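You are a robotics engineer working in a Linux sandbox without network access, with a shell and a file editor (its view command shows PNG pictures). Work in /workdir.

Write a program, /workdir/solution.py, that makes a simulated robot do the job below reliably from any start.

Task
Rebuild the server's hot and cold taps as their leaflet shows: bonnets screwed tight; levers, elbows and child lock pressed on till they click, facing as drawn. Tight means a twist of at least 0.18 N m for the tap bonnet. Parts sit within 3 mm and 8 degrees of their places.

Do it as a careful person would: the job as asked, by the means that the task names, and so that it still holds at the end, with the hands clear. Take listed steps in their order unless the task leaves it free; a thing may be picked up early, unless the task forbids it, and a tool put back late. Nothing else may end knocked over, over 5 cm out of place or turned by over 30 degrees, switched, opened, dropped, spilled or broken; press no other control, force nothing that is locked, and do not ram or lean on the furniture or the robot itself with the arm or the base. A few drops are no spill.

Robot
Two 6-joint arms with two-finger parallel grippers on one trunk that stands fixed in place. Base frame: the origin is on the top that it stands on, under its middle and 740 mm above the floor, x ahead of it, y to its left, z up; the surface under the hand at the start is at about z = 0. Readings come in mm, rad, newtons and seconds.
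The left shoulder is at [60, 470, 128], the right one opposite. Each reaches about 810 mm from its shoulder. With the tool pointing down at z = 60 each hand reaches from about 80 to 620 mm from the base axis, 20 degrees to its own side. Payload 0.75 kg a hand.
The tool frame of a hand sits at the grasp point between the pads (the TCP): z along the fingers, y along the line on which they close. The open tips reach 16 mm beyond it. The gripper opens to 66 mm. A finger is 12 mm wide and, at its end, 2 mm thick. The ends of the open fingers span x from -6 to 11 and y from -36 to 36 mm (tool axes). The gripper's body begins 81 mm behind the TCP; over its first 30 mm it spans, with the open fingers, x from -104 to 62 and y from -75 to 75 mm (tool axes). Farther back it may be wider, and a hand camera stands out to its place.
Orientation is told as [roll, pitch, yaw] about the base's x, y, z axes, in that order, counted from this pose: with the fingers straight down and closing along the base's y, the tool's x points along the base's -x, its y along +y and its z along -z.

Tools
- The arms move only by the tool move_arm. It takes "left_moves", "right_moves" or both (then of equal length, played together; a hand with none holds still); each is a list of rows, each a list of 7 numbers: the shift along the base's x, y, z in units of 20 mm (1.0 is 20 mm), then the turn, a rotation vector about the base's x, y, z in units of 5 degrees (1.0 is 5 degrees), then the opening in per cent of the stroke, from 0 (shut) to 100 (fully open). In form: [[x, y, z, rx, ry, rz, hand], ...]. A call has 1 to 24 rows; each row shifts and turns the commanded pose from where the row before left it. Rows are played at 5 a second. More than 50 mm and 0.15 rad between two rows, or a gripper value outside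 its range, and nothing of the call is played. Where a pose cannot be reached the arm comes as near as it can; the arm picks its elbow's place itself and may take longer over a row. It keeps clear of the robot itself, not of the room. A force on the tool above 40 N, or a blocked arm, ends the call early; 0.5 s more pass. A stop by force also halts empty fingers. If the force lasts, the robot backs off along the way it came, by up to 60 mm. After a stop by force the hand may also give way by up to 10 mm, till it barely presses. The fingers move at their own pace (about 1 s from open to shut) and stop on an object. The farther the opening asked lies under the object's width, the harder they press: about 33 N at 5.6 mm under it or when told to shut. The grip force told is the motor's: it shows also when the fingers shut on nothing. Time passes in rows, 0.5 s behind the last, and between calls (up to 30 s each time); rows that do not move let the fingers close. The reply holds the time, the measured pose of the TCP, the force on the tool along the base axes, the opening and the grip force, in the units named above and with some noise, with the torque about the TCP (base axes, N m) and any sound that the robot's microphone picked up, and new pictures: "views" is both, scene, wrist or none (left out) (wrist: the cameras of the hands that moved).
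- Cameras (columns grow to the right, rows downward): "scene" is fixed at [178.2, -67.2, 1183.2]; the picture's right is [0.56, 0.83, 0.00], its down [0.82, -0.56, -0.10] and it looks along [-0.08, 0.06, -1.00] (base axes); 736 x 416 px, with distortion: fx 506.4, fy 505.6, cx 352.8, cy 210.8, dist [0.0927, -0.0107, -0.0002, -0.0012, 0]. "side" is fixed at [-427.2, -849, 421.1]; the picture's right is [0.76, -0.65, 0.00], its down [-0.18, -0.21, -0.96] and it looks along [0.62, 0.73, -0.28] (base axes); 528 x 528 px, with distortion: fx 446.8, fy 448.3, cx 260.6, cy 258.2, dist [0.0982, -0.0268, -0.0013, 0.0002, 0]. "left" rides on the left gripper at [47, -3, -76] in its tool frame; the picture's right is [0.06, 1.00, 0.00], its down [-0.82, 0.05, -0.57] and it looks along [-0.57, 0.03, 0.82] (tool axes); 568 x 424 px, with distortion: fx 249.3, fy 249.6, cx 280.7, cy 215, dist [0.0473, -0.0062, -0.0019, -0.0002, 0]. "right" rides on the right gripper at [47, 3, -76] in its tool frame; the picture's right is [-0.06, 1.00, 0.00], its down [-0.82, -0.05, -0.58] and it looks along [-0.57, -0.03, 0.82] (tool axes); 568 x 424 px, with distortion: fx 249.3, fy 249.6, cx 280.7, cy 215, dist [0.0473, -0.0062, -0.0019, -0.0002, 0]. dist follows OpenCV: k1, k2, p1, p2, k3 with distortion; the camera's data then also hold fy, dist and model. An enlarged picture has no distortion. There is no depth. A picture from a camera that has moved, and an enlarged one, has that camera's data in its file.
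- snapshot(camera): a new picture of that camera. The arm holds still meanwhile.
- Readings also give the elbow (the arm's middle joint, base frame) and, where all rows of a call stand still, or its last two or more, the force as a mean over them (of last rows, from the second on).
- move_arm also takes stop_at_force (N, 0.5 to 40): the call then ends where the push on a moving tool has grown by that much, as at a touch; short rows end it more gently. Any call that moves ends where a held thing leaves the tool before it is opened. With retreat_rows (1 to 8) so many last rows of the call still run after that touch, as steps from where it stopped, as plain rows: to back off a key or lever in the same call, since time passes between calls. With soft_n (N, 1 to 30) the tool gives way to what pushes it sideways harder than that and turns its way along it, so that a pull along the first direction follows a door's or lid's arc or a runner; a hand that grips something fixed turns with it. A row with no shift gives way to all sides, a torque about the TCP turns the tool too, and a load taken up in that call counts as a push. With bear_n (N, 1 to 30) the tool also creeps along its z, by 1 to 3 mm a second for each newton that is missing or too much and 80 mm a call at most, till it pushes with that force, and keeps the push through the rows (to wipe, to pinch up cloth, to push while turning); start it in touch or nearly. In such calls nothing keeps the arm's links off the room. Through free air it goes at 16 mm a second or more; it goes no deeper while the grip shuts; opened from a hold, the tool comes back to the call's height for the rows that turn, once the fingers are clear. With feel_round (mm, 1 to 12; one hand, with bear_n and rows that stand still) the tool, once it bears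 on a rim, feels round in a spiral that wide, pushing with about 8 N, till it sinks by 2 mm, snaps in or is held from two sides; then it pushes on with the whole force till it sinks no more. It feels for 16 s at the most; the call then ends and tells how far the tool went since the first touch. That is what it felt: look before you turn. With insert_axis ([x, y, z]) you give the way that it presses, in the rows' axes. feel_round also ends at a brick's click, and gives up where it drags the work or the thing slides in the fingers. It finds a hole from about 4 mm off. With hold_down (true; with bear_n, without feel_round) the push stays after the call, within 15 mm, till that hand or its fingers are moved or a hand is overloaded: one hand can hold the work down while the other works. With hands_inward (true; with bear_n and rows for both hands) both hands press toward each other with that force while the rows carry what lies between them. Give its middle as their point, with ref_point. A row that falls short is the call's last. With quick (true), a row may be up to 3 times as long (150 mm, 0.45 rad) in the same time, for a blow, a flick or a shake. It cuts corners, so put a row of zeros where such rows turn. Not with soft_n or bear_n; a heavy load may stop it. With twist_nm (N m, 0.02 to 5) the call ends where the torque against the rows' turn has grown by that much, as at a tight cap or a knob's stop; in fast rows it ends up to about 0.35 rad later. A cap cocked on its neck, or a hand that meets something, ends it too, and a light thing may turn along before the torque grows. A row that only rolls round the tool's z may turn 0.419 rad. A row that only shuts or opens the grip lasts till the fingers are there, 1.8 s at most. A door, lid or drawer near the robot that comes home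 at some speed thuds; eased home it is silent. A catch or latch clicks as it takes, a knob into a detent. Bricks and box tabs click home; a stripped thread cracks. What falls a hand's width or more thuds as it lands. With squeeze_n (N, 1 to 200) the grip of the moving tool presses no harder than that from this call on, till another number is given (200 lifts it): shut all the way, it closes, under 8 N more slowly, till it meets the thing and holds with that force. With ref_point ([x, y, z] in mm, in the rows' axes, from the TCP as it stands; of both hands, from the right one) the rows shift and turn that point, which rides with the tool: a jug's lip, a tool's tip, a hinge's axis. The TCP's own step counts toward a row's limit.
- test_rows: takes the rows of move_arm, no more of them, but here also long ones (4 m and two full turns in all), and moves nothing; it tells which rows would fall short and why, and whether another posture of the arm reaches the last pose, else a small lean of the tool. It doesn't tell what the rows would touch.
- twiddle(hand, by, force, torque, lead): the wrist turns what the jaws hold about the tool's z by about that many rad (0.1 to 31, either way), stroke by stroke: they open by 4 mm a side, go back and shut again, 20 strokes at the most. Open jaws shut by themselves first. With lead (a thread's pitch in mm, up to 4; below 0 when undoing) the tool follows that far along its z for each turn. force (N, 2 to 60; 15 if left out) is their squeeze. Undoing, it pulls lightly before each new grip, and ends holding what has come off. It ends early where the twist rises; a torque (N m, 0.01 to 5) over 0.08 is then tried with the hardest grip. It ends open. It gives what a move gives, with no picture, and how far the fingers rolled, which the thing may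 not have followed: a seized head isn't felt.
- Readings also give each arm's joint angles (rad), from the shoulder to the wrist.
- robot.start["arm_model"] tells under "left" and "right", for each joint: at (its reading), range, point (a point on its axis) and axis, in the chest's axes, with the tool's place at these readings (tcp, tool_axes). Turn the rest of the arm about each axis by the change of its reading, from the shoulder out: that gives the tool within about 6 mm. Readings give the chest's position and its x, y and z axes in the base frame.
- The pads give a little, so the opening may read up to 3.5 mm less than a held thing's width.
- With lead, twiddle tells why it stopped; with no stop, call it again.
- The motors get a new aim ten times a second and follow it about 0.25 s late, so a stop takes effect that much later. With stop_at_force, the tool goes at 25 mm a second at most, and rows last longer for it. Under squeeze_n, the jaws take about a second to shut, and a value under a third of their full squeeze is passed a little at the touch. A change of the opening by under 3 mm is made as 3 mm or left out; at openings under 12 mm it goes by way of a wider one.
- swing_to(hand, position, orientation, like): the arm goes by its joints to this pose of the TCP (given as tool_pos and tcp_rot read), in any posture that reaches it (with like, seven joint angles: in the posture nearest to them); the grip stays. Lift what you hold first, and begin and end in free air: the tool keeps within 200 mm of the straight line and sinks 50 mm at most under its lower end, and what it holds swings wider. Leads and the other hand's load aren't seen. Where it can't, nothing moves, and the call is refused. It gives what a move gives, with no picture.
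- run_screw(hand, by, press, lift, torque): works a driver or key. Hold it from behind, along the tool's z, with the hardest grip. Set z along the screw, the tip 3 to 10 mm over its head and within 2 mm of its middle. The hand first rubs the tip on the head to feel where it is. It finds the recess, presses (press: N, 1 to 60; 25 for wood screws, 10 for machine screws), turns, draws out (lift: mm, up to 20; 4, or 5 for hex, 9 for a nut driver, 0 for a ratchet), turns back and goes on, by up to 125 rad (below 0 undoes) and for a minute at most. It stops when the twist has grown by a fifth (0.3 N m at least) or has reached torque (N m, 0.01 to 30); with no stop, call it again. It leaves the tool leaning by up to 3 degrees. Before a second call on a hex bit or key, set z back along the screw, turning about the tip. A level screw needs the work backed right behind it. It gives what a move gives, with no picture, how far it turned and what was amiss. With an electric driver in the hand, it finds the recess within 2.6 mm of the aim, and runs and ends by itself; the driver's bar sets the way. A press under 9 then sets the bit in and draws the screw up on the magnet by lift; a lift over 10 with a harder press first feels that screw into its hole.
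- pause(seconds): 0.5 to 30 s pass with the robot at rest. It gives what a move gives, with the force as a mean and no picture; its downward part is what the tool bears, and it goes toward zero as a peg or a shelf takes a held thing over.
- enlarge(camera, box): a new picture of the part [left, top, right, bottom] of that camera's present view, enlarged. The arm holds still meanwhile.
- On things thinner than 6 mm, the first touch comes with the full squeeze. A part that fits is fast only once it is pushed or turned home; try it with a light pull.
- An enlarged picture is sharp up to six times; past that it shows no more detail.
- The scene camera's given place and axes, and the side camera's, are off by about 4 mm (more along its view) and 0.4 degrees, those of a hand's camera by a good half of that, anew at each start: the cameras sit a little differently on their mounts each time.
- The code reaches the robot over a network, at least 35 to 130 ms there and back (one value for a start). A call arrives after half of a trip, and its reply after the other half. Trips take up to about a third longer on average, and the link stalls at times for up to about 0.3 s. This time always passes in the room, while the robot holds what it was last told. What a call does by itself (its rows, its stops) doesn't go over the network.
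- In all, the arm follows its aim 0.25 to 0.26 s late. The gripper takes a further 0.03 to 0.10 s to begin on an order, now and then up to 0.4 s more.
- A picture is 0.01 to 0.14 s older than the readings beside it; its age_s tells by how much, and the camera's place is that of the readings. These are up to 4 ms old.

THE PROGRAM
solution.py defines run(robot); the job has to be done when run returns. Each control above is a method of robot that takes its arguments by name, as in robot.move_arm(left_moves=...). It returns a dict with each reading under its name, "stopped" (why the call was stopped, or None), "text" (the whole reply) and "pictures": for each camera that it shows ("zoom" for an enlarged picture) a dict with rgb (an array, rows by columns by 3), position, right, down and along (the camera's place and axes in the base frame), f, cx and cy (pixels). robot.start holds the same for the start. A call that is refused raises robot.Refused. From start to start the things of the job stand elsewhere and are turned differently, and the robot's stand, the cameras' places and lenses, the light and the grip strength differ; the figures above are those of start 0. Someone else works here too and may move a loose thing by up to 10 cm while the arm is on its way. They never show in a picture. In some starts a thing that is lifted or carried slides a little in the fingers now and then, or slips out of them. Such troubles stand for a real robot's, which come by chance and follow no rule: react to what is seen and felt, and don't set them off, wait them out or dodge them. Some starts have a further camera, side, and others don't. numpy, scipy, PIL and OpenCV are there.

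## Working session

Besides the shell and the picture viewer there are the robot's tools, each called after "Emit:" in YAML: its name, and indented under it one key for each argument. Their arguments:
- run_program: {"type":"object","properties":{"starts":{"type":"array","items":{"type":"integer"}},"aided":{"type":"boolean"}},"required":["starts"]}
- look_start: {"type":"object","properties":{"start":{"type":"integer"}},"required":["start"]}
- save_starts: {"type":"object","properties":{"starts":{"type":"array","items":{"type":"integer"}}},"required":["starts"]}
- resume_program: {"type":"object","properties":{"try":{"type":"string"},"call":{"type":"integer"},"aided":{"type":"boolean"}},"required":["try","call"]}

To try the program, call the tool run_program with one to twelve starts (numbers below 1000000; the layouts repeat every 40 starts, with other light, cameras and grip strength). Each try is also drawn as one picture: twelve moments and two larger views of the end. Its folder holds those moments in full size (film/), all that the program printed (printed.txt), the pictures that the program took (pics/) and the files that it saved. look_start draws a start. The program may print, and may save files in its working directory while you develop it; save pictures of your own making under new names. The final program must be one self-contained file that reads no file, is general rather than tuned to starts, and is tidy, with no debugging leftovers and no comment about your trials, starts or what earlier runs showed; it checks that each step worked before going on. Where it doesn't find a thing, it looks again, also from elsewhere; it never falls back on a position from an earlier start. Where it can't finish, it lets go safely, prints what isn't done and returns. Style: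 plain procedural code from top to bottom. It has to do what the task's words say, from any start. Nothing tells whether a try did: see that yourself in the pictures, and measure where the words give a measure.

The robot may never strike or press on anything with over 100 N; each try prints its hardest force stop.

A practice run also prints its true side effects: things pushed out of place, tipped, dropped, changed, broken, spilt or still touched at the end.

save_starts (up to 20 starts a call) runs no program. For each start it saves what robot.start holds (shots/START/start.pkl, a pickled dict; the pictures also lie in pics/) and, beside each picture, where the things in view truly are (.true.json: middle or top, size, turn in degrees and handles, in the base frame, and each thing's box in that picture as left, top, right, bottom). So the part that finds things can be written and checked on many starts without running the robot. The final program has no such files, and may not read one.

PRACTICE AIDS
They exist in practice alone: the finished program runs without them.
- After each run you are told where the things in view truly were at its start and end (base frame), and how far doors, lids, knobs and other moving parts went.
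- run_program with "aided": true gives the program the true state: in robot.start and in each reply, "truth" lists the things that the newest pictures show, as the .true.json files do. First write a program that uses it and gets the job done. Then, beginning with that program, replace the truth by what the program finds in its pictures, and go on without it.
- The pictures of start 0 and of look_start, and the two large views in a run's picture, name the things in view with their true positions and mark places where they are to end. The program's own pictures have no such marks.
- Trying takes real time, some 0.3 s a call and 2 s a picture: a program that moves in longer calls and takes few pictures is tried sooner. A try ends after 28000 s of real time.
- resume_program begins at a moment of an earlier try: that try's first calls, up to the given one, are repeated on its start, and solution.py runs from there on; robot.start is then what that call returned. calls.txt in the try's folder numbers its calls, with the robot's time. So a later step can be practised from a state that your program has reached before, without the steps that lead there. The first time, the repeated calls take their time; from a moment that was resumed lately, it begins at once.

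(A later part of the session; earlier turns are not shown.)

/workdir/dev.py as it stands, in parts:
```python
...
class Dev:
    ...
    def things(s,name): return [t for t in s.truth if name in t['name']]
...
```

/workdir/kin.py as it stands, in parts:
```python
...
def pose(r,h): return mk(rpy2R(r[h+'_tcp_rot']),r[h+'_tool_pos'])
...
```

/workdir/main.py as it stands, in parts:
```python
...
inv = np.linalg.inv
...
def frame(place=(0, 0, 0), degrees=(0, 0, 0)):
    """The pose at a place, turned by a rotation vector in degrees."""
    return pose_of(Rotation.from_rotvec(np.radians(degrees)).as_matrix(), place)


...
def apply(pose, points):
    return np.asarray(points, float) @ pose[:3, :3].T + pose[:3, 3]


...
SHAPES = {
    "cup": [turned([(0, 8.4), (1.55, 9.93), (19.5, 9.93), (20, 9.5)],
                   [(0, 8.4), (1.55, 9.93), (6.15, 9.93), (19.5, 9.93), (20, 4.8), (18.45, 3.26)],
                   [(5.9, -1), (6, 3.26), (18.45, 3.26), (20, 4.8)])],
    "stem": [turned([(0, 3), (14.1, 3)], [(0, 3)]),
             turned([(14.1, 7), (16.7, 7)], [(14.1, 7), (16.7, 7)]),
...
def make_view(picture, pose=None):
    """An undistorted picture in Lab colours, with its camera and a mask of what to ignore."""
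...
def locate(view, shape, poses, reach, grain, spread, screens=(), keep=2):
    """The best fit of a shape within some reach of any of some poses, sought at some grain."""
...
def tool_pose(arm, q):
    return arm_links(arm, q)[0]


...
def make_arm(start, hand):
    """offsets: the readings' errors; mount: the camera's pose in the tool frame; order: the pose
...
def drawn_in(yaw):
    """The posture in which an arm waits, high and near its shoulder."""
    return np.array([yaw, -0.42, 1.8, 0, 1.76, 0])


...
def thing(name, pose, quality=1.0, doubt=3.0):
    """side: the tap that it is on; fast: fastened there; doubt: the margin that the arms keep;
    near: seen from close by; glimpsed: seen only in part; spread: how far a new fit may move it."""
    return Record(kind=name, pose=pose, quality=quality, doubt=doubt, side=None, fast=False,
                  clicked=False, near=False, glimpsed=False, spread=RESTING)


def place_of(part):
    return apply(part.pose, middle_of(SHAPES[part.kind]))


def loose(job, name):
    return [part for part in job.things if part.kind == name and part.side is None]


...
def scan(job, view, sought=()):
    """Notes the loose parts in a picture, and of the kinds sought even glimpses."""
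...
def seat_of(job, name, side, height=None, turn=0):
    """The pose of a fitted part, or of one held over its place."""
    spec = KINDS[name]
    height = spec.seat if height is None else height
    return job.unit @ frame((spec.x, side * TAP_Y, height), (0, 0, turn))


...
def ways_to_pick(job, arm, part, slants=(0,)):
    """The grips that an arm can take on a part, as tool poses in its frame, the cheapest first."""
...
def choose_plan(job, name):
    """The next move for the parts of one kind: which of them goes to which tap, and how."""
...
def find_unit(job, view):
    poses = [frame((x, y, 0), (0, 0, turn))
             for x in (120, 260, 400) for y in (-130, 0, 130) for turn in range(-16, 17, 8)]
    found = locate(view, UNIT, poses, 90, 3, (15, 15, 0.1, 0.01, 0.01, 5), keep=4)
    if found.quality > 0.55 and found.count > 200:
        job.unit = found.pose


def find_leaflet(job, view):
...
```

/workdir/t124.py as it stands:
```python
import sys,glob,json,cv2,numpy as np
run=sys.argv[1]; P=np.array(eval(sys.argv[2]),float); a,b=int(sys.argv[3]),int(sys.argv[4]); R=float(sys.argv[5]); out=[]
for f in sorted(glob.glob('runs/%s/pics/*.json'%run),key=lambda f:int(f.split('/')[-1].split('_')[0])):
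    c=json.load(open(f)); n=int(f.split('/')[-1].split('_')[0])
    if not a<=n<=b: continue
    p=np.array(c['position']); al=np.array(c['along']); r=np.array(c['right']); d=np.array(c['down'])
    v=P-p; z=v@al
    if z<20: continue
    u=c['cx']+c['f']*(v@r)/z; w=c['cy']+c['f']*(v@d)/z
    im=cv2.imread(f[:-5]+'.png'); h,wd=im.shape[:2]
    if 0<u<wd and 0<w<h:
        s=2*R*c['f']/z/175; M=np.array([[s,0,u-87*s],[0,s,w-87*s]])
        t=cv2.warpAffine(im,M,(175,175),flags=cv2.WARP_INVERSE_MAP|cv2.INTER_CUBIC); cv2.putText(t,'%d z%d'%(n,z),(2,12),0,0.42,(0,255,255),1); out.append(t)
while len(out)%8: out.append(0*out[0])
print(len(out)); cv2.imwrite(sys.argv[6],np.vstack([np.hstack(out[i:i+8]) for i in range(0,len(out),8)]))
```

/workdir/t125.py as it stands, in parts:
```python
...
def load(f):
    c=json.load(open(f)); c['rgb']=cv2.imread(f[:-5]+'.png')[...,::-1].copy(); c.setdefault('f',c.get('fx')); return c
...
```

```bash
cd /workdir && cat src/j_handling.py
```

```text
# ---------------------------------------------------------------------------------- handling

def miss(arm, goal):
    """How far the pinch lies from where it should: across, and up or down."""
    error = apply(arm.pose, PINCH) - apply(goal, PINCH)
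    return norm(error[:2]), abs(error[2])


def settle(job, arm, goal, across=0.7, along=1.2):
    """Corrects the tool's place a few times. Tells whether it ends at least fairly near."""
    for _ in range(5):
        if np.less(miss(arm, goal), (across, along)).all() or not glide(job, arm, goal, 6.0):
            break
    return np.less(miss(arm, goal), (across + 1.5, along + 2)).all()


def withdraw(job, arm, height=35):
    glide(job, arm, lifted(arm.pose, height), 8)
    if not arm.order_known:
        renew_order(job, arm)


def let_go(job, arm, opening, height=35):
    """Takes the strain off the arm, opens the fingers and lifts the hand."""
    set_grip(job, arm, arm.opening)
    set_grip(job, arm, opening)
    job.in_hand = None
    withdraw(job, arm, height)


def look_at_part(job, arm, part, reach, in_front=()):
    """Fits a loose part anew in a close picture. Tells whether it is still there."""
    shape, middle = SHAPES[part.kind], place_of(part)
    view = hand_view(job, arm, round_about(middle, footprint(part.kind) / 2 + 15 + reach))
    view = without_unit(job, view, middle) if by_the_unit(job, part) else view
    screens = unit_pieces(job) + list(in_front)
    screens += block_pieces(job) if part.kind != "ring" else []
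    pose = part.pose
    if part.kind == "spring" and pose[2, 2] < 0.5:
        pose, reach = on_glitter(view, pose, reach), 1.5
    found = locate(view, shape, [pose], reach, 0.6, part.spread, screens)
    if found.quality < 0.7:
        poses = [lifted(pose, height) for height in (-7, -3.5, 3.5, 7)
                 if heights_of(shape, pose)[0] + height > -4.5]
        spread = np.maximum(part.spread, (0, 0, 2.5, 1, 1, 0))
        other = locate(view, shape, poses, reach, 0.6, spread, screens, keep=4)
        found = other if other.quality > found.quality + 0.12 else found
    if found.quality < (0.3 if colour_share(view, part.kind, found.pose, screens) > 0.2 else 0.55):
        return False
    part.pose = found.pose
    return True


def held_shapes(arm, plan):
    """Rubber is flattened between the fingers, to their opening and what the pads give."""
    shares = {min((arm.width + give) / plan.way.width, 1) for give in (0.5, 1.4, 2.3)}
    return [placed(SHAPES[plan.part.kind], inv(plan.held) @ np.diag([1, share, 1, 1]) @ plan.held)
            for share in (shares if KINDS[plan.part.kind].soft else [1])]


def look_in_hand(job, plan, more=()):
    """Fits the held part anew: it may have slid between the pads, or swung about them.
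    Returns the picture, which also shows some more points, or None if the part is gone."""
    arm, part = plan.arm, plan.part
    about = arm.pose @ frame(PINCH)
    points = apply(arm.pose @ plan.held, inner_points(SHAPES[part.kind]))
    view = hand_view(job, arm, np.vstack([points, round_about(about[:3, 3], 28), *more]))
    scale, widths = scale_at(view, about[:3, 3]), (5, 4, 2.5, 1.5, 1, 1)
    spin, spins = (1.5, [0]) if KINDS[part.kind].round else (4, [-10, 0, 10])
    narrow, wide = (1, 0.3, 1.5, 1.5, 3, spin), (2, 0.6, 2.5, 2, 5, spin + 0.5)
    found, shape = max(((fit(view, shape, arm.pose @ plan.held, about, narrow, None, widths, 0.6),
                         shape) for shape in held_shapes(arm, plan)), key=lambda x: x[0].quality)
    if found.quality < 0.72 * plan.quality:
        trials, merit = [], max(found.quality + 0.08, 0.42)
        for angle, depth, turn in product(range(-32, 33, 8), (-5, 0, 5), spins):
            pose = about @ frame((0, 0, depth), (0, angle, turn)) @ frame(-PINCH) @ plan.held
            score, shift = best_shift(view, shape, pose, 4 * scale, max(1, round(scale / 2)), 1.0)
            trials.append((score, swung(view, pose, about[:3, 3], shift)))
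        for _, pose in sorted(trials, key=lambda trial: -trial[0])[:3]:
            other = fit(view, shape, pose, about, wide, None, widths, 0.6)
            moved = six_of(inv(plan.held) @ inv(arm.pose) @ other.pose)
            worth = other.quality - 0.2 * norm(moved[3:]) - 0.012 * norm(moved[:3])
            if worth > merit:
                found, merit = other, worth
    if found.quality < 0.35 or arm.width < 0.4 * plan.way.width:
        return None
    plan.held, plan.quality = inv(arm.pose) @ found.pose, (plan.quality + found.quality) / 2
    return view


def close_on(job, plan):
    """Shuts the fingers on the part, which centres it between them."""
    arm, part = plan.arm, plan.part
    shut(job, arm, KINDS[part.kind].squeeze)
    plan.held, plan.quality = inv(arm.pose) @ part.pose, 0.75
    plan.held[1, 3] -= apply(plan.held @ plan.way.grip, PINCH)[1]
    job.in_hand = plan


def pick(job, plan):
    """Takes up a part. Tells whether it is in the hand."""
    arm, part, way = plan.arm, plan.part, plan.way
    take_turn(job, arm)
    hover = hover_height(part, way.grip)
    top = heights_of(SHAPES[part.kind], part.pose)[1] - apply(part.pose @ way.grip, PINCH)[2]
    plan.start = part.pose @ way.grip
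    above = joints_for(arm, lifted(plan.start, hover))
    done = travel(job, arm, above, way.width + ROOM_FOR_FINGERS)
    for height, reach in ((top + 8, 12), (1.5, 4)):
        if done and not look_at_part(job, arm, part, reach):
            job.failed_grips.append((plan.start, 2))
            part.near = False
            withdraw(job, arm, 15)
            return False
        plan.start = part.pose @ way.grip
        goal = lifted(plan.start, height)
        done = done and glide(job, arm, goal, 6) and miss(arm, goal)[1] < 8
    if not (done and settle(job, arm, plan.start)):
        job.failed_grips.append((plan.start, 4 if done else 20))
        part.near = False
        withdraw(job, arm, hover)
        return False
    close_on(job, plan)
    forget(job, [part])
    for height, step in ((12, 3), (hover, 8)):
        glide(job, arm, lifted(plan.start, height), step)
    if look_in_hand(job, plan):
        return True
    job.failed_grips.append((plan.start, 4))
    put_back(job, plan)
    return False


def put_back(job, plan):
    """Lets go of whatever is in the hand where the part was taken up, and counts it as lost."""
    arm, part = plan.arm, plan.part
    if holds_something(job, arm):
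        above = lifted(plan.start, hover_height(part, plan.way.grip))
        there = norm(miss(arm, above)) < 10
        if there or travel(job, arm, joints_for(arm, above), load=load_of(plan)):
            glide(job, arm, lifted(plan.start, 3), 5, free=False)
    let_go(job, arm, plan.way.width + ROOM_FOR_FINGERS)
    job.dropped.add(part.kind)
    job.things.append(thing(part.kind, part.pose))


def load_of(plan):
    return covering_balls(placed(SHAPES[plan.part.kind], plan.held), 3)


def carry(job, plan):
    """Brings the held part over its target. Returns the pose that it is to get, or None."""
    arm, target = plan.arm, plan.target
    for _ in range(4):
        held = plan.held
        costs = goal_costs(job, arm, plan.part, inv(held), arm.width, target, 10)
        if costs.min() == np.inf:
            break
        goal = target.poses[costs.argmin()]
        above = target.above[costs.argmin()] @ inv(held) @ KINDS[plan.part.kind].cant
        arrived = travel(job, arm, joints_for(arm, above), load=load_of(plan))
        plan.view = look_in_hand(job, plan, [round_about(goal[:3, 3], 70)])
        if plan.view is None:
            break
        if arrived and norm(six_of(inv(held) @ plan.held)[3:]) < 0.12:
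            return goal
    return None


def stir_down(job, arm, start, goal, radius, rows=20):
    """Lowers the tool in small circles, so that the held part's edge doesn't stick on a rim."""
    share = np.arange(1, rows + 1) / rows
    angle, size = np.arange(rows) * 2 * np.pi / 5, radius * np.minimum(1, 2 * (1 - share))
    places = start[:3, 3] + np.outer(share, goal[:3, 3] - start[:3, 3])
    places[:, :2] += size[:, None] * np.c_[np.cos(angle), np.sin(angle)]
    path = joints_for(arm, pose_of(np.tile(goal[:3, :3], (rows, 1, 1)), places))
    return follow(job, arm, path, free=False)


def feel_way_in(job, arm):
    """Lets the hand feel round till the held part sinks onto its post."""
    play(job, arm, [arm.order] * 3, bear_n=6, feel_round=4, insert_axis=[0, 0, -1])
    renew_order(job, arm)


def lower(job, plan, goal, attempt):
    """Lowers the held part onto its tap, aiming by what the hand's camera shows.
    Returns how far the tool stays over its goal, or None if the part is gone."""
    arm, spec, point = plan.arm, KINDS[plan.part.kind], goal[:3, 3]

    def aim(height):
        screens = placed(SHAPES[plan.part.kind], arm.pose @ plan.held)
        lead = spec.lead * unit(np.cross(arm.pose[:3, 1], [0, 0, -1]))
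        lead += spec.short * unit((arm.shoulder - point) * [1, 1, 0])
        seen = unit_shift(job, plan.view, point, screens) @ goal
        return frame(lead + [0, 0, height - spec.let_go]) @ seen @ inv(plan.held) @ spec.cant

    for height in sorted({spec.clear + 4, spec.mouth + 4}, reverse=True):
        glide(job, arm, aim(height), 6)
        if spec.by_feel:
            shut(job, arm, 25)
        plan.view = look_in_hand(job, plan, [round_about(point, 40)])
        if plan.view is None:
            return None
    start = aim(spec.mouth + 1.5)
    glide(job, arm, start, 3)
    settle(job, arm, start, 0.5, 1.5)
    end = lifted(start, spec.let_go - spec.mouth - 1.5)
    if spec.by_feel and attempt and angle_between(goal[:3, 0], job.unit[:3, 0]) < 3:
        feel_way_in(job, arm)
    elif spec.stir:
        stir_down(job, arm, start, end, spec.stir + 0.35 * attempt)
    else:
        glide(job, arm, end, 1)
        settle(job, arm, end, 0.45, 0.9)
    return apply(arm.pose, PINCH)[2] - apply(end, PINCH)[2]


def insert(job, plan):
    """Puts the held part on its tap, lifting it for another try where it sticks on an edge.
    Tells whether it was let go there."""
    arm, spec = plan.arm, KINDS[plan.part.kind]
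    for attempt in range(3):
        goal = carry(job, plan)
        if goal is None:
            break
        clicks = job.clicks
        gap = lower(job, plan, goal, attempt)
        if gap is not None and (gap < 3.2 or (attempt == 2 and not (spec.top and gap > 6))):
            plan.part.pose, plan.part.clicked = arm.pose @ plan.held, job.clicks > clicks
            let_go(job, arm, max(arm.width, plan.way.width) + spec.opens)
            return True
        withdraw(job, arm, spec.clear + 8 - spec.let_go)
    return False


def put_down(job, plan):
    """Puts the held part down on the top. Tells whether it got there."""
    goal = carry(job, plan)
    if goal is None:
        return False
    arm, part, pose = plan.arm, plan.part, goal @ inv(plan.held)
    glide(job, arm, lifted(pose, 6), 6)
    settle(job, arm, lifted(pose, 6), 2, 1.5)
    glide(job, arm, lifted(pose, -0.5), 1.5, free=False)
    let_go(job, arm, plan.way.width + ROOM_FOR_FINGERS + 4, 45)
    job.dropped.add(part.kind)
    job.things.append(thing(part.kind, goal))
    return True


def way_out(job, plan, spring):
    """The level shift that takes a hooked spring to where there is the most room round it."""
    arm, shifts = plan.arm, np.vstack([far * level_ways(10) for far in (25, 40, 55)])
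    ends, load = place_of(spring) + shifts, covering_balls(placed(SHAPES["stem"], plan.held), 1.5)
    rooms = [clearance(job, arm, joints_for(arm, straight(arm.pose, frame(shift) @ arm.pose, 5)),
                       arm.width, [spring], load).min() for shift in shifts]
    free = np.min([distance_to(piece, ends + [0, 0, height])
                   for piece, _ in obstacles(job, [spring]) for height in (40, 70)], 0)
    plate = placed(UNIT, job.unit)[1]
    beyond = (np.abs(apply(inv(plate.at), ends)) - plate.half)[:, :2].max(1)
    merits = (np.minimum(free, 40) + 10 * np.minimum(rooms, 0) - norm(shifts, axis=1) / 10
              - np.select([beyond < -10, beyond < 14], [0, 40], 20))
    return shifts[merits.argmax()]


def hook_out(job, plan):
    """Puts the held stem's end into a spring and draws that into the open."""
    arm, spring, goal = plan.arm, plan.target.hooked, carry(job, plan)
    if goal is None:
        return False
    in_spring = inv(frame(spring.pose[:3, 3])) @ goal

    def aim(back):
        return frame(spring.pose[:3, 3]) @ in_spring @ frame((0, 0, back)) @ inv(plan.held)

    found = True
    for back, reach in ((35, 8), (16, 3)):
        glide(job, arm, aim(back), 6)
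        found = found and look_in_hand(job, plan) and look_at_part(
            job, arm, spring, reach, placed(SHAPES["stem"], arm.pose @ plan.held))
    if found and settle(job, arm, aim(13), 0.5, 1.5) and glide(job, arm, aim(0), 2):
        shift = way_out(job, plan, spring)
        spring.pose = frame(shift + 2 * unit(shift)) @ spring.pose
        glide(job, arm, aim(0), 2.5)
        spring.pose = frame(-2 * unit(shift)) @ spring.pose
        glide(job, arm, aim(0), 1)
    for back, step in ((16, 2), (75, 8)):
        glide(job, arm, aim(back), step)
    spring.near = False
    return True


def move_part(job, plan):
    """Carries out a plan. Tells whether the part was let go at its target."""
    if not pick(job, plan):
        return False
    if plan.target.hooked and hook_out(job, plan):
        plan.target = tap_target(job, "stem", wanted(job, "stem")[0])
    if not plan.target.hooked and (insert if plan.target.side else put_down)(job, plan):
        return True
    job.failed_grips.append((plan.start, 3))
    put_back(job, plan)
    return False
```

```bash
cd /workdir && ./py t124.py 082_start2128 "(378,190,20)" 280 460 50 tmp/a.png; sed -n 1,140p src/b_models.py
```

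```text
24

# -------------------------------------------------------------------------------- the things
# The tap unit's frame lies on the top between the taps, with x toward the manifold and y toward
# the hot tap. A part's frame lies in the middle of its underside, turned as when it is fitted.

HOT, COLD = 1, -1
TAP_Y, POST_X, RIM_Z, MANIFOLD_Z = 48.0, 62.0, 82.0, 63.9
PEDESTAL = np.array([48.0, 0, 18])
COIL_PITCH = 2.9


def tap_unit():
    """Manifold and plate; then for each tap its body, post, pipe, label and screws."""
    shape = [box((19.9, 84.85, 29.95), frame((59.9, 0, 33.95)), 5.5),
             box((64.3, 114.3, 2), frame((28.3, 0, 2)), 0.5)]
    for side in (HOT, COLD):
        y = side * TAP_Y
        label = [(45.7, 3.8), (58, 3.8), (58, 34.2), (45.7, 34.2), (45.7, 3.8)]
        shape += [
            turned([(21.5, 5.84), (34.5, 7.6)], [(21.5, 5.84)], (), frame((0, y, 0))),
            turned([(34.5, 7.6), (44, 15.17), (62.1, 15.17)], [(44, 15.17)],
                   [(49.9, -1), (50, 10.27)], frame((0, y, 0))),
            turned([(62.15, 19.12), (65.05, 19.12)], [(62.15, 19.12), (65.05, 19.12)],
                   [(0, 10.27)], frame((0, y, 0))),
            turned([(65.05, 13.82), (81.2, 13.82), (RIM_Z, 13)], [(80.6, 10.27)],
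                   [(80.6, 10.27), (RIM_Z, 11.5)], frame((0, y, 0))),
            turned([(MANIFOLD_Z, 5.08), (74.3, 5.08)], [(MANIFOLD_Z, 5.08)], (),
                   frame((POST_X, y, 0))),
            turned([(13, 7.6), (40, 7.6)], [(40, 7.6)], (), frame((0, y, 50.75), (0, 90, 0))),
            drawn([(a, side * b, MANIFOLD_Z) for a, b in label])]
        shape += [turned([(4, 4.44), (5, 4.44)], [(5, 4.44)], (), frame((x, side * 104.25, 0)))
                  for x in (-26.35, 82.7)]
    return shape


def lever_shape(with_peg):
    shape = [turned([(0, 11), (18.8, 11)], [(0, 11), (18.8, 11), (0, 4.8), (1.5, 3.3)],
                    [(0, 4.8), (1.5, 3.3), (12, 3.3), (12.1, -1)]),
             box((12, 8.95, 5.25), frame((-21, 0, 5.2)), 1.4),
             box((11.8, 12.9, 5.35), frame((-40.05, 0, 5.15)), 3.6)]
    return shape + [turned([(18.8, 3), (24.8, 3), (25.8, 2)], [(25.8, 2)])] * with_peg


def elbow_shape():
    outlet = frame((0, 0, 20.5), (0, 90, 0))
    return [turned([(0.35, 8.95), (25, 8.95), (28, 5.9)], [(0.35, 8.95), (14, 8.95), (28, 5.9)],
                   [(14, 6), (14.1, -1)]),
            turned([(7, 6.2), (28.5, 6.2)], [(28.5, 6.2)], (), outlet),
            turned([(19.85, 8.9), (22, 8.9)], [(19.85, 8.9), (22, 8.9)], (), outlet)]


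UNIT = tap_unit()
UNIT_MIDDLE = frame((30, 0, 50))

SHAPES = {
    "cup": [turned([(0, 8.4), (1.55, 9.93), (19.5, 9.93), (20, 9.5)],
                   [(0, 8.4), (1.55, 9.93), (6.15, 9.93), (19.5, 9.93), (20, 4.8), (18.45, 3.26)],
                   [(5.9, -1), (6, 3.26), (18.45, 3.26), (20, 4.8)])],
    "stem": [turned([(0, 3), (14.1, 3)], [(0, 3)]),
             turned([(14.1, 7), (16.7, 7)], [(14.1, 7), (16.7, 7)]),
             turned([(16.7, 3), (50.8, 3), (52, 1.8)], [(52, 1.8)])],
    "spring": [turned([(0.7, 6.5), (15, 6.5)], [(0.7, 6.5), (15.3, 6.2), (15.3, 5.05)],
                      [(0, 5.05)])],
    "ring": [turned([(0.5, 18.4), (4.6, 18.4)],
                    [(0.5, 18.4), (4.6, 18.4), (4.5, 14.05), (0.5, 14.05)], [(0, 14.05)])],
    "bonnet": [turned([(0.4, 18.7), (19.5, 18.7), (19.6, 18.5), (22.4, 18.5)],
                      [(0.4, 18.7), (22.3, 18.5), (22.4, 4.05), (1.2, 14.4)],
                      [(0, 15.6), (19, 14.4), (19.1, 4.05)])],
    "elbow": elbow_shape(),
    "red lever": lever_shape(True),
    "blue lever": lever_shape(False),
    "block": [box((75, 28, 4), frame((0, 0, 4))),
              turned([(8, 16), (18, 16)], [(8, 16), (18, 16)], (), frame((48, 0, 0))),
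              turned([(8, 3.5), (16, 3.5)], [(16, 3.5)]),
              turned([(8, 8.5), (18, 8.5)], [(8, 8.5), (18, 8.5), (18, 3.5)], (),
                     frame((-48, 0, 0)))],
    "leaflet": [box((1, 210, 152), frame((76, 0, 132), (0, 30, 0)))],
    "lock": [turned([(0.1, 9), (11.6, 9), (13.6, 7)], [(0.1, 9), (11.6, 9), (13.6, 7), (0, 4.3)],
                    [(8.5, 3.3), (8.6, -1)])],
}

# The edge of a finger near its tip as the hand's camera sees it; y counts from the pad.
FINGER_EDGE = np.array([(13.35, 13.05, -9.35), (8.42, 1.65, 15.97), (8.72, 0, 15.06),
                        (-1.09, -0.1, 14.85), (-10.05, 2.43, -9.35)])
# Cuts through a finger: z, least and greatest x, inner and outer y.
FINGER_CUTS = np.array([(15.5, -1.1, 8.6, 0, 2), (-9.35, -10.05, 13.35, 2.4, 13.05),
                        (-35, -22.5, 22, 4.8, 23), (-50, -30, 30, 6, 28), (-78, -22, 22, 8, 28)])


def finger_points(points, width):
    return [(points + [0, width / 2, 0]) * [1, side, 1] for side in (1, -1)]


def hand_balls(width):
    """Balls (x, y, z, radius, margin) in the tool frame that cover the hand."""
    balls = []
    for z in (14.6, 12, 8.5, 4, -2, -9, -18, -30, -45, -64):
        low, high, inner, outer = (np.interp(-z, -FINGER_CUTS[:, 0], c) for c in FINGER_CUTS.T[1:])
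        r = (outer - inner) / 2
        for x in np.linspace(low + r, high - r, 3):
            balls += [(x, side * (width / 2 + inner + r), z, r, (15 - z) / 25) for side in (1, -1)]
    balls += [(x, y, -90, 14, 4) for x in (-12, 12) for y in np.linspace(-64, 64, 8)]
    balls += [(x, y, z, 16, 5) for x, z in ((-92, -110), (-71, -123)) for y in (-8, 8)]
    balls += [(51, 0, -82, 12, 4), (33, 0, -84, 8, 4), (-45, 0, -122, 16, 5), (-8, 0, -115, 28, 5),
              (0, 0, -150, 32, 6), (0, 0, -195, 42, 8)]
    return np.array(balls)


PINCH, TIP = np.array([3.7, 0, 14.0]), np.array([3.7, 0, 16.0])
UPRIGHT, LYING, INVERTED = (0, 0, 0), (0, 90, 0), (180, 0, 0)
ANY_HUE = (-180, 540)


def hold(point, width, turns=range(0, 360, 15), axis=(0, 0, 1), cost=0.0, off=(0, 0), lean=181):
    """Frames in a part, with y along the line on which the fingers close, and its width there.
    off: their x and y from the point; lean: how far from the part's top the fingers may come."""
    frames = [frame(point, np.multiply(axis, turn)) @ frame((*off, 0)) for turn in turns]
    return Record(frames=frames, width=width, cost=cost, lean=lean)


def kind(sides, colour, rests, holds, seat, mouth, let_go, squeeze, **more):
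    """colour: one or more ranges of its lightness, chroma and hue.
    rests: the ways it can rest on a top, as turns about its x, y and z; the usual ones lead.
    topples: slants from which it falls upright, for a part that can't be turned over otherwise.
    seat, mouth, let_go: its underside's height when home, at the first touch and when released.
    clear: the height from which it has to come straight down.
    stir, lead: the circling and the offset toward the camera with which it is put in.
    short: how far toward the shoulder it is aimed; on an edge, the arm gives way outward.
    lean: the most that the tool may lean while it is put in.
    cant: how the tool is tipped for that, so that a finger inside it keeps off the stem.
    by_feel: whether it is held firmly, and felt onto its post where it sticks.
    opens: how much the fingers open to let it go.
    top: the height on it where it is pressed home, and the fingers' opening for that.
    """
    usual = dict(usual=1, topples=[], x=0.0, round=True, soft=False, clear=mouth, stir=0.6,
                 lead=0.0, short=0.0, lean=29, cant=np.eye(4), by_feel=False, opens=8, top=None,
                 grey=ANY_HUE in colour)
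    return Record(sides=sides, colour=np.reshape(colour, (-1, 3, 2)), rests=rests, holds=holds,
                  seat=seat, mouth=mouth, let_go=let_go, squeeze=squeeze, **{**usual, **more})
```

View /workdir/tmp/a.png

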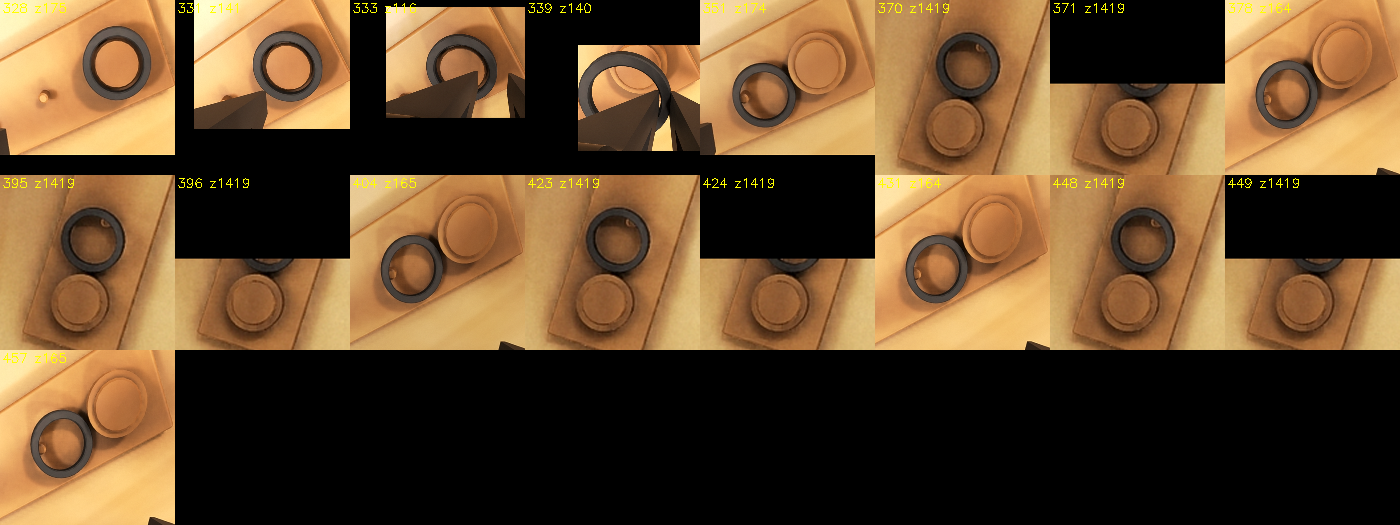

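```bash
cd /workdir && sed -n 140,215p src/b_models.py; cat src/e_room.py | head -120; cat gv.py sol.sh devrun.py
```

```text
def lever_kind(side, colour, tilt):
    return kind([side], colour, [UPRIGHT, (180, tilt, 0), (90, 0, -2.5), (-90, 0, 2.5)],
                [hold((0, 0, 9), 22, (0, 180, -15, 15, 165, 195)),
                 hold((-18, 0, 5.2), 10.5, (90, -90), (1, 0, 0), 0.5),
                 hold((0, 0, 15.5), 22, (90, 270), cost=3, lean=54)],
                95, 108.2, 97, 15, round=False, top=(18.8, 13), topples=[(0, -52, 0), (0, -66, 0)])


# In the leaflet's order.
KINDS = {
    "cup": kind([HOT, COLD], [(15, 101), (12, 150), (160, 215), (1, 25), (4, 150), (135, 225)],
                [UPRIGHT, LYING, INVERTED],
                [hold((0, 0, 15), 19.8)], 50, RIM_Z, 73, 5, soft=True, stir=1.2, lead=0.7),
    "stem": kind([HOT, COLD], [(0, 72), (0, 19), ANY_HUE], [UPRIGHT, (0, 96.7, 0)],
                 [hold((0, 0, 32), 6), hold((0, 0, 45), 6, cost=0.5)]
                 + [hold((0, 0, 45), 6, cost=0.9, off=(x, 0), lean=30) for x in (-2.5, 2.5)],
                 56, 70, 60, 10, clear=RIM_Z, lean=59),
    "spring": kind([HOT, COLD], [(0, 101), (0, 24), ANY_HUE], [UPRIGHT, LYING],
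                   [hold((0, 0, 9.5), 12.6)], 72.7, 108, 90, 8, usual=2, lean=59),
    "ring": kind([HOT, COLD], [(0, 55), (0, 15), ANY_HUE], [UPRIGHT, LYING],
                 [hold((0, 0, 2.8), 5.3, off=(0, 15.75)),
                  hold((0, 0, 4.2), 5.3, cost=3, off=(0, 15.75))],
                 66, 84, 82.3, 10, clear=108, opens=3, stir=0, topples=[(0, 50, 0), (0, 130, 0)],
                 cant=swing(PINCH - [0, 15.75, 0], (6, 0, 0))),
    "bonnet": kind([HOT, COLD], [(48, 101), (0, 27), ANY_HUE], [UPRIGHT, LYING, INVERTED],
                   [hold((0, 0, 12), 37)], 71, 88, 78, 12, clear=108),
    "elbow": kind([HOT, COLD], [(15, 90), (46, 150), (39, 68), (70, 101), (60, 150), (39, 98)],
                  [(90, 0, -5.3), (-90, 0, 5.3), UPRIGHT, (0, 37, 0), (180, 3, 0)],
                  [hold((0, 0, 15), 18, (0, 180)), hold((9.9, 0, 20.35), 37.8, (90, 270), cost=2),
                   hold((0, 0, 14), 28, (90, -90), (1, 0, 0), 2)],
                  64, 76, 67, 6, usual=2, x=POST_X, round=False, soft=True, short=1.0,
                  by_feel=True, top=(28, 0)),
    "red lever": lever_kind(HOT, [(15, 95), (22, 150), (5, 43)], 17),
    "blue lever": lever_kind(COLD, [(10, 101), (11, 150), (240, 305)], 12),
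    "lock": kind([HOT], [(45, 101), (14, 150), (88, 120), (30, 101), (48, 150), (70, 120)],
                 [UPRIGHT, LYING, INVERTED], [hold((0, 0, 6.5), 18)], 114, 121, 116, 12,
                 top=(13.6, 0)),
}

# ---------------------------------------------------------------------------- keeping clear

OVER_TAPS = 150.0
MAST = frame((0, 0, 95), (0, -20, 0))


def robot_body(job):
    pieces = [turned([(0, 48), (62, 48)]), turned([(62, 38), (105, 38)]),
              turned([(0, 22), (700, 22)], at=MAST)]
    for arm in job.arms:
        foot = frame(arm.shoulder * [1, 1, 0])
        pieces += placed([turned([(0, 103), (22, 103)]), turned([(22, 68), (165, 68)]),
                          box((60, 60, 28), frame((-125, 0, 28)))], foot)
    return pieces


def obstacles(job, without=()):
    """Pieces that the arms keep clear of, each with its margin. The robot refuses to go near its
    shoulders' feet, and there is no way up from under its leaning mast."""
    found = [(piece, 8.0) for piece in robot_body(job)]
    found += [(turned([(0, 108), (75, 108)], at=frame(arm.shoulder * [1, 1, 0])), 8.0)
              for arm in job.arms]
    found += [(box((150, 22, 350), MAST @ frame((-128, 0, 350))), 14.0)]
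    if job.unit is not None:
        found += [(Record(**{**vars(piece), "rounding": 0.0}), 0.5)
                  for piece in solid(placed(UNIT, job.unit))]
    for thing in job.things:
        if not any(thing is other for other in without):
            found += [(piece, thing.doubt) for piece in placed(SHAPES[thing.kind], thing.pose)]
    return found


def clearance(job, arm, q, width, without=(), load=()):
    """The least room round hand, forearm and load, less the margins, for rows of joint angles."""
    poses, elbow, wrist = arm_links(arm, q)
    balls = np.vstack([hand_balls(width)] + list(load))
    centres = np.einsum("nij,mj->nmi", poses[:, :3, :3], balls[:, :3]) + poses[:, None, :3, 3]
    share = np.linspace(0.15, 1, 6)[:, None]
    centres = np.concatenate([centres, wrist[:, None] + (elbow - wrist)[:, None] * share], 1)
    radii = np.r_[balls[:, 3] + balls[:, 4], np.full(6, 48.0)]
    room = (centres[..., 2] - radii).min(1) - 0.5
    room = np.minimum(np.minimum(room, 10 * room), 30.0)
    low, high = centres.min(0), centres.max(0)
    for piece, margin in obstacles(job, without):
        middle = apply(piece.at, piece.middle)
        near = norm(np.clip(middle, low, high) - middle, axis=1) < norm(piece.half) + radii + 20
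        if near.any():
            gaps = distance_to(piece, centres[:, near]) - radii[near] - margin
            room = np.minimum(room, gaps.min(1))
    return room


def joint_line(arm, a, b, step=40.0, angle=0.125):
    """Rows that lead from one set of joint angles to another."""
    poses = tool_pose(arm, np.linspace(a, b, 9))
    length = norm(np.diff(poses[:, :3, 3], axis=0), axis=1).max() * 8
    turn = norm(six_of(inv(poses[:-1]) @ poses[1:])[:, 3:], axis=1).max() * 8
    return np.linspace(a, b, int(max(length / step, turn / angle)) + 2)[1:]


def raised(arm, q, height):
    """A posture with the tool over its present place, or drawn back, at least at some height."""
    pose = tool_pose(arm, q)
    if pose[2, 3] >= height:
        return q
    inward = unit((arm.shoulder - pose[:3, 3]) * [1, 1, 0])
    for back in np.arange(0, 200, 5.0):
        higher = joints_for(arm, frame(inward * back + [0, 0, height - pose[2, 3]]) @ pose)
        if higher[2] > min(q[2] - 0.05, 0.5):
            break
    return np.clip(higher, LOWEST + arm.offsets, HIGHEST + arm.offsets)


def drawn_in(yaw):
    """The posture in which an arm waits, high and near its shoulder."""
    return np.array([yaw, -0.42, 1.8, 0, 1.76, 0])


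def room_along(job, arm, corners, width, load):
    """The least room on each leg of a way."""
    return [clearance(job, arm, np.vstack([a, joint_line(arm, a, b, 8)]), width, (), load).min()
            for a, b in zip(corners, corners[1:])]


def backed_out(job, arm, q, width, load):
    """A posture drawn back along the fingers, where that clears the way up past a handle."""
    outs = [joints_for(arm, tool_pose(arm, q) @ frame((0, 0, -back))) for back in (25, 50, 75)]
    outs = [q] + [out for out in outs if in_range(arm, out) and out[2] > 0.4]
    rooms = [min(room_along(job, arm, [q, out, raised(arm, out, OVER_TAPS)], width, load))
             for out in outs]
    return outs[np.argmax(np.minimum(rooms, 7) - np.arange(len(outs)) / 4)]


def route(job, arm, goal, width, load):
    """The corners of a way to some joint angles over whatever stands between, or None."""
    ends = np.array([backed_out(job, arm, q, width, load) for q in (arm.q, goal)])
    tight = np.minimum(clearance(job, arm, ends, width, (), load) - 2, 0)
    lowest, best = tool_pose(arm, ends)[:, 2, 3].max() + 15, (-np.inf, None)
    direct = [(height, False) for height in (0, 110, 150, 190, 250, 330)]
    for height, inward in direct + [(190, True), (330, True)]:
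        height = max(height, lowest)
        up, down = ([q, raised(arm, q, min(height, OVER_TAPS)), raised(arm, q, height)]
                    for q in ends)
        corners = up + [drawn_in(q[0]) for q in ends if inward] + down[::-1]
        rooms = room_along(job, arm, corners, width, load)
        spares = min(rooms[:2]) - tight[0], min(rooms[2:-2]) - 14, min(rooms[-2:]) - tight[1]
        if min(spares) > best[0] and spares[2] > -3:
            best = min(spares), [arm.q] + corners + [goal]
        if best[0] >= 0:
            break
    return best[1]


def travel(job, arm, goal, opening=None, load=()):
    """Goes to some joint angles, and arrives moving down; slowly where there is little room."""
    width, path = arm.width if opening is None else opening, []
    renew_order(job, arm)
    corners = route(job, arm, goal, width, load)
    if corners is None:
"""dev: the hand view of call n of a run, for a job state"""
import sys,pickle,glob,re,harness as H,main as M,devrun
def job_of(path,name='cup'):
    job,n=pickle.load(open('/workdir/runs/'+path+'.pkl','rb'))[:2]; devrun.upgrade(M,job,name); return job
def first_call(run):
    l=open('/workdir/runs/%s/solution.py'%run).read(); m=re.search(r"\('(\w+)','([\w ]+)'(?:,(\d+))?\)",l)
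    if not m: return 0
    return int(m.group(3)) if m.group(3) else pickle.load(open('/workdir/runs/%s/ck_%s.pkl'%(m.group(1),m.group(2).replace(' ','')),'rb'))[1]
def view_of(job,run,n):
    for i,(name,kw,r) in enumerate(H.read_calls('/workdir/runs/'+run),first_call(run)):
        if isinstance(r,str): continue
        if name not in('enlarge','snapshot'): M.take_readings(job,r)
        if r.get('truth'): H.STATE['truth']=r['truth']
        if i==n:
            r=H.unpng(r)
            class R:
                def snapshot(s,**k): return dict(pictures={kw['camera']:list(r['pictures'].values())[0]})
            job.robot=R()
            if kw['camera']=='scene': return M.scene_view(job)
            return M.hand_view(job,job.arms[kw['camera']=='right'])
#!/bin/bash
printf "import sys; sys.path.insert(0,'/workdir')\nimport devrun\ndef run(robot): devrun.run(robot,$1,$2)\n" > /workdir/solution.py
"""dev only: runs main.run with event logging"""
import sys; sys.path.insert(0,'/workdir')
import harness as H, numpy as np, pickle, os, traceback, time, shutil, importlib.util
from harness import P
NAMES={'cup':'valve cup','stem':'valve stem','spring':'valve spring','ring':'sealing ring','bonnet':'tap bonnet','elbow':'inlet elbow','red lever':'red tap lever','blue lever':'blue tap lever','lock':'child lock button'}
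LOOKS=150
def r1(v): return np.round(np.asarray(v,float),1).tolist()
def r0(v): return np.round(np.asarray(v,float)).astype(int).tolist()
def instrument(M,d='.',save=True):
    os.makedirs(d+'/fits',exist_ok=True); S=H.STATE; last={}; HELD=open(d+'/held.pkl','wb')
    def wrap(name,after=None,before=None):
        f=getattr(M,name,None)
        if f is None: return
        def g(*a,**k):
            b=before(*a,**k) if before else None
            r=f(*a,**k)
            if after:
                try: after(r,b,*a,**k)
                except Exception as e: P('logerr',name,repr(e))
            return r
        setattr(M,name,g)
    def pic(view,shape,pose,screens=()):
        S['k']+=1
        if save: H.cv2.imwrite(d+'/fits/%03d.jpg'%S['k'],H.draw(M,view,shape,pose,screens,step=2),[H.cv2.IMWRITE_JPEG_QUALITY,85])
        return 'pic%d'%S['k']
    def TT(kind,near):
        t=H.truth(NAMES[kind],near)[:1]
        return 'TRUE %s z%s yaw%d tilt%d'%(r0(t[0]['centre'][:2]),r0(t[0]['foot_top_z']),t[0]['yaw'],t[0]['tilt']) if t else ''
    def desc(p): return '%s%s q%.2f%s%s'%(p.kind,r0(M.place_of(p)),p.quality,'' if p.pose[2,2]>.95 else ' up%.1f'%p.pose[2,2],'n' if p.near else '')
    wrap('hand_view',lambda r,b,*a,**k:last.update(view=r))
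    wrap('locate',lambda r,b,*a,**k:last.update(loc=r))
    wrap('fit',lambda r,b,*a,**k:last.update(fit=r,q=max(last.get('q',0),r.quality)))
    wrap('colour_share',lambda r,b,*a,**k:last.update(col=r))
    wrap('calibrate',lambda r,b,job:P('CALIB',r,r1(job.unit[:3,3]),[r1(np.degrees(a.offsets)) for a in job.arms]))
    wrap('search',lambda r,b,job,names,*a:P('SEARCHED',names if len(names)==1 else 'all','missing',M.missing(job,names),[desc(p) for p in job.things if p.side is None and (p.quality<.7 if len(names)>1 else p.kind in names)]))
    wrap('look_closer',lambda r,b,job,part,arm=None:P(' closer',desc(part),'->',[desc(p) for p in M.loose(job,part.kind)],pic(last['view'],M.SHAPES[part.kind],min(M.loose(job,part.kind)+[part],key=lambda p:M.norm(M.place_of(p)-M.place_of(part))+20*(p is part)).pose)))
    wrap('move_part',lambda r,b,job,plan:r or P('MOVE FAILED'),lambda job,plan:P('==',desc(plan.part),'side',plan.target.side,plan.arm.hand,'cost %.1f %.1f'%(plan.cost,plan.way.cost),'sort',r0(plan.way.sort),'q',r1(M.joints_for(plan.arm,plan.part.pose@plan.way.grip))))
    wrap('look_at_part',lambda r,b,job,arm,part,*a:P('  look',r,'q%.2f col%.2f'%(last['loc'].quality,last.get('col',0)),'d',r1(M.place_of(part)-b),pic(last['view'],M.SHAPES[part.kind],last['loc'].pose)),lambda job,arm,part,*a:M.place_of(part))
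    wrap('close_on',lambda r,b,job,plan:P('  grip w%.1f f%.1f'%(plan.arm.width,job.reply[plan.arm.hand+'_gripper_force']),'miss',r1(M.miss(plan.arm,plan.start))))
    def lih(r,b,job,plan,*a):
        arm=plan.arm; A=M.frame(M.PINCH); dd=M.six_of(M.inv(A)@plan.held@M.inv(b)@A); pose=arm.pose@plan.held
        v=last['view']; pickle.dump(dict(n=S['n'],kind=plan.part.kind,way=plan.way,pose=arm.pose,width=arm.width,before=b,after=plan.held,ok=bool(r),png=H.cv2.imencode('.png',v.rgb)[1],mask=H.cv2.imencode('.png',v.mask)[1],f=v.f,centre=v.centre,cam=v.pose),HELD); HELD.flush()
        P('  held' if r else '  NOT HELD','q%.2f w%.1f'%(last['q'],arm.width),'d',r1(dd[:3]),r0(np.degrees(dd[3:])),pic(last['view'],M.held_shapes(arm,plan)[0],pose),'' if r else TT(plan.part.kind,pose[:3,3]))
    wrap('look_in_hand',lih,lambda job,plan,*a:(last.update(q=0),plan.held)[1])
    wrap('unit_shift',lambda r,b,job,view,point,*a:last.update(us='us q%.2f %s'%(last['fit'].quality,r1(M.apply(r,point)-point))))
    wrap('stir_down',lambda r,b,job,arm,start,goal,*a:P('  lowered',r,last.get('us'),'from',b[0],'to',r1(M.apply(arm.pose,M.PINCH)-M.apply(goal,M.PINCH)),'dF',r0(np.array(job.reply[arm.hand+'_ft_force'])-b[1]),'w%.1f'%arm.width,'lean',int(M.angle_between(goal[:3,2],[0,0,-1]))),lambda job,arm,start,*a:(r1(M.apply(arm.pose,M.PINCH)-M.apply(start,M.PINCH)),np.array(job.reply[arm.hand+'_ft_force'])))
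    def ins(r,b,job,arm,part,side,*a):
        o=M.inv(M.seat_of(job,part.kind,side))@part.pose
        P('  INSPECT',part.kind,side,r,'q%.2f col%.2f'%(part.quality,last.get('col',0)),r1(o[:3,3]),'tilt%d turn%d'%(M.angle_between(o[:3,2],[0,0,1]),M.heading(o[:3,0])),last.get('us'),pic(last['view'],M.SHAPES[part.kind],part.pose,M.placed(M.UNIT,job.unit)),TT(part.kind,part.pose[:3,3]))
    wrap('inspect',ins)
    wrap('come_down_on',lambda r,b,job,arm,part,h,roll,*a:P('  down on',part.kind,arm.hand,'h%.1f roll%d'%(h,roll),r is not None,last.get('us')))
    def tw(r,b,job,arm,point,first,lastr,*a):
        if abs(first-lastr)>6 or r>.012: P('   twist %d..%d lag %.3f w%.1f'%(first,lastr,r,arm.width),job.reply[arm.hand+'_torque'],r1(M.apply(arm.pose,M.PINCH)-point))
    wrap('twist',tw)
    wrap('set_grip',lambda r,b,job,arm,o,**k:abs(o-35.4)<.5 and k and P('  light grip w%.1f f%.1f'%(arm.width,job.reply[arm.hand+'_gripper_force'])))
    wrap('settle',lambda r,b,job,arm,goal,*a:a==(0.45,0.9) and P('  ring at',r1(M.apply(arm.pose,M.PINCH)-M.apply(goal,M.PINCH)),'lean',int(M.angle_between(goal[:3,2],[0,0,-1])),'w%.1f'%arm.width,last.get('us')))
    def pl(r,b,job,arm,*a,**k):
        if last.get('pressing'): P('    play',r,'tipz %.1f'%M.apply(arm.pose,M.TIP)[2],job.reply[arm.hand+'_ft_force']) if len(a[0])==11 else None
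    wrap('play',pl)
    wrap('press',lambda r,b,job,part:(last.update(pressing=0),P('  PRESSED',part.kind,r,'clicked',part.clicked)),lambda *a:last.update(pressing=1))
    wrap('screw_down',lambda r,b,job,part:P('  SCREWED',r))
    wrap('put_back',None,lambda job,plan:P('PUT BACK',plan.part.kind))
    wrap('put_down',lambda r,b,job,plan:r and P('  put down',r0(job.things[-1].pose[:3,3]),TT(plan.part.kind,job.things[-1].pose[:3,3])))
    wrap('lower',lambda r,b,job,plan,goal,attempt:(r is None or r>=3.2) and P('  STUCK',plan.part.kind,r and round(r,1),'attempt',attempt))
    wrap('feel_way_in',lambda r,b,job,arm:P('  FELT',r1(arm.pose[:3,3]),arm.order_known,'w%.1f'%arm.width))
    wrap('fasten',lambda r,b,job,part:r or P('FASTEN FAILED',part.kind,part.side))
    wrap('assemble',lambda r,b,job:P('ASSEMBLED',r))
    wrap('confirm',lambda r,b,job,view,part:P('CONFIRM',desc(part),'q%.2f'%last['loc'].quality,last['loc'].count,pic(view,M.SHAPES[part.kind],last['loc'].pose)))
    wrap('look_for_strays',None,lambda job,arm,name:P('STRAYS',name))
    def guard(job,arm,point,distance,*a):
        last['far']=last.get('far',0)+(distance==150)
        if last['far']>LOOKS: raise RuntimeError('dev: search too long')
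    wrap('go_look',None,guard)
    def guard2(job,names,everywhere):
        if len(names)==1 and everywhere and H.STATE.get('stop'): raise RuntimeError('dev: second search')
    wrap('search',None,guard2)
    wrap('hook_out',lambda r,b,job,plan:P('HOOKED',r,r0(M.place_of(plan.target.hooked)),TT('spring',M.place_of(plan.target.hooked))),lambda job,plan:P('  hook at',r1(M.place_of(plan.target.hooked)),TT('spring',M.place_of(plan.target.hooked))))
    wrap('settle',lambda r,b,job,arm,goal,*a:r or P('  settle failed',r1(M.miss(arm,goal)),r1(arm.q),job.reply[arm.hand+'_ft_force']))
    def ck(job,name):
        rb=job.robot; job.robot=None; pickle.dump((job,S['n']),open(d+'/ck_%s.pkl'%name.replace(' ',''),'wb')); job.robot=rb; P('STEP',name,'cpu %d'%time.process_time())
    ktd=M.kinds_to_do
    def kinds(job):
        t=ktd(job)
        if t and t[0]!=last.get('step'): last['step']=t[0]; ck(job,t[0])
        return [] if t and t[0]==H.STATE.get('stop') else t
    M.kinds_to_do=kinds
def load_main(path):
    spec=importlib.util.spec_from_file_location('M',path); M=importlib.util.module_from_spec(spec); spec.loader.exec_module(M); return M
def upgrade(M,job,name):
    order=list(M.KINDS); job.in_hand=None
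    for t in job.things:
        t.glimpsed=False
        if not hasattr(t,'fast'): t.fast=t.side is not None and order.index(t.kind)<order.index(name); t.clicked=False
def run(robot,resume=None,stop=None):
    shutil.copy('/workdir/main.py','main_used.py'); M=load_main('main_used.py')
    robot=H.Proxy(robot); instrument(M); H.STATE['stop']=stop
    try:
        if resume:
            f='at_%d'%resume[2] if len(resume)==3 else 'ck_'+resume[1].replace(' ','')
            job,n=pickle.load(open('/workdir/runs/%s/%s.pkl'%(resume[0],f),'rb')); job.robot=robot; H.STATE['n']=n; upgrade(M,job,resume[1])
            if os.path.exists('/workdir/hook.py'): exec(open('/workdir/hook.py').read(),dict(M=M,job=job,P=P,np=np))
            print(M.assemble(job)); M.stand_back(job)
        else: M.run(robot)
    except Exception:
        e=traceback.format_exc(); P('DEV ABORT' if 'dev: ' in e[-60:] else e); print(e[-40:] if 'dev: ' in e[-60:] else e[-400:])
    P('END cpu %d'%time.process_time())
```

```bash
cd /workdir && cat > t130.py <<'EOF'
import sys,glob,json,cv2,pickle,numpy as np
import main as S
from t125 import load,num
run='runs/082_start2128'
start=pickle.load(open('shots/8/start.pkl','rb'))
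def mk():
    job=S.Record(arms=[S.make_arm(start,h) for h in S.HANDS],unit=None,things=[],dropped={'ring'},found_empty=[],failed_grips=[])
    for a in job.arms: a.q=S.drawn_in(0.3*a.side); a.pose=S.tool_pose(a,a.q)
    fs=sorted(glob.glob(run+'/pics/*scene.json'),key=num)
    v=S.make_view(load(fs[-1])); S.find_unit(job,v); job.unit=S.locate(v,S.UNIT,[job.unit],25,2,(15,15,5,.5,.5,2)).pose
    S.find_leaflet(job,v)
    for name in ('cup','stem','spring'):
        for side in (1,-1):
            t=S.thing(name,S.seat_of(job,name,side),doubt=0.5); t.side=side; t.fast=True; job.things.append(t)
    t=S.thing('ring',S.seat_of(job,'ring',-1),doubt=0.5); t.side=-1; t.fast=True; job.things.append(t)
    return job
if __name__=='__main__':
    job=mk()
    v=S.make_view(load(run+'/pics/370_zoom.json'))
    poses=[S.frame((370,161,0),(0,0,79))]
    b=S.locate(v,S.SHAPES['block'],poses,15,2,(5,5,.5,.3,.3,3)); print('block',b.quality,np.round(b.pose[:3,3]))
    job.things.append(S.thing('block',b.pose,1,0.5))
    S.scan(job,v,['ring'])
    for t in job.things:
        if t.side is None: print(t.kind,np.round(S.place_of(t),1),round(t.quality,2),np.round(t.pose[:3,2],2))
    r=S.loose(job,'ring')[0]; print('in block',np.round(S.apply(S.inv(b.pose),S.place_of(r)),1))
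    for z in (8,10,12,13,15):
        r.pose[2,3]=z
        w=S.ways_to_pick(job,job.arms[0],r); print(z,len(w),[(round(x.cost,1),x.sort) for x in w[:4]])
        p=S.choose_plan(job,'ring'); print('  plan',p and (p.cost,p.target.side))
EOF
time ./py t130.py
```

```text
block 0.609528478333574 [372. 166.  -0.]
leaflet [578.6  20.5 132. ] 1.0 [-0.  0.  1.]
block [371.6 165.7   9. ] 1 [-0.  0.  1.]
block [382.9 226.2   8.4] 0.53 [-0. -0.  1.]
elbow [137.6 105.6  10. ] 0.9 [-0.9   0.44 -0.  ]
ring [376.4 176.8  20. ] 0.83 [-0.  0.  1.]
lock [117.5  -0.6   6.8] 0.78 [0. 0. 1.]
in block [11.7 -2.7 20. ]
8 0 []
  plan None
10 0 []
  plan None
12 0 []
  plan (np.float64(29.43712549241309), None)
13 0 []
  plan (np.float64(27.07679546305153), None)
15 61 [(np.float64(6.4), (1, np.float64(0.0), 0)), (np.float64(6.4), (1, np.float64(0.0), 0)), (np.float64(6.4), (1, np.float64(0.0), 0)), (np.float64(6.5), (1, np.float64(0.0), 0))]
  plan (np.float64(7.429145226628906), 1)
real	0m57.084s
user	0m56.989s
sys	0m0.225s
```

Emit:
save_starts:
  starts: [2128]

```text
shots/2128: start.pkl, pics/000_scene.true.json, pics/000_right.true.json, pics/000_left.true.json, pics/000_side.true.json
```

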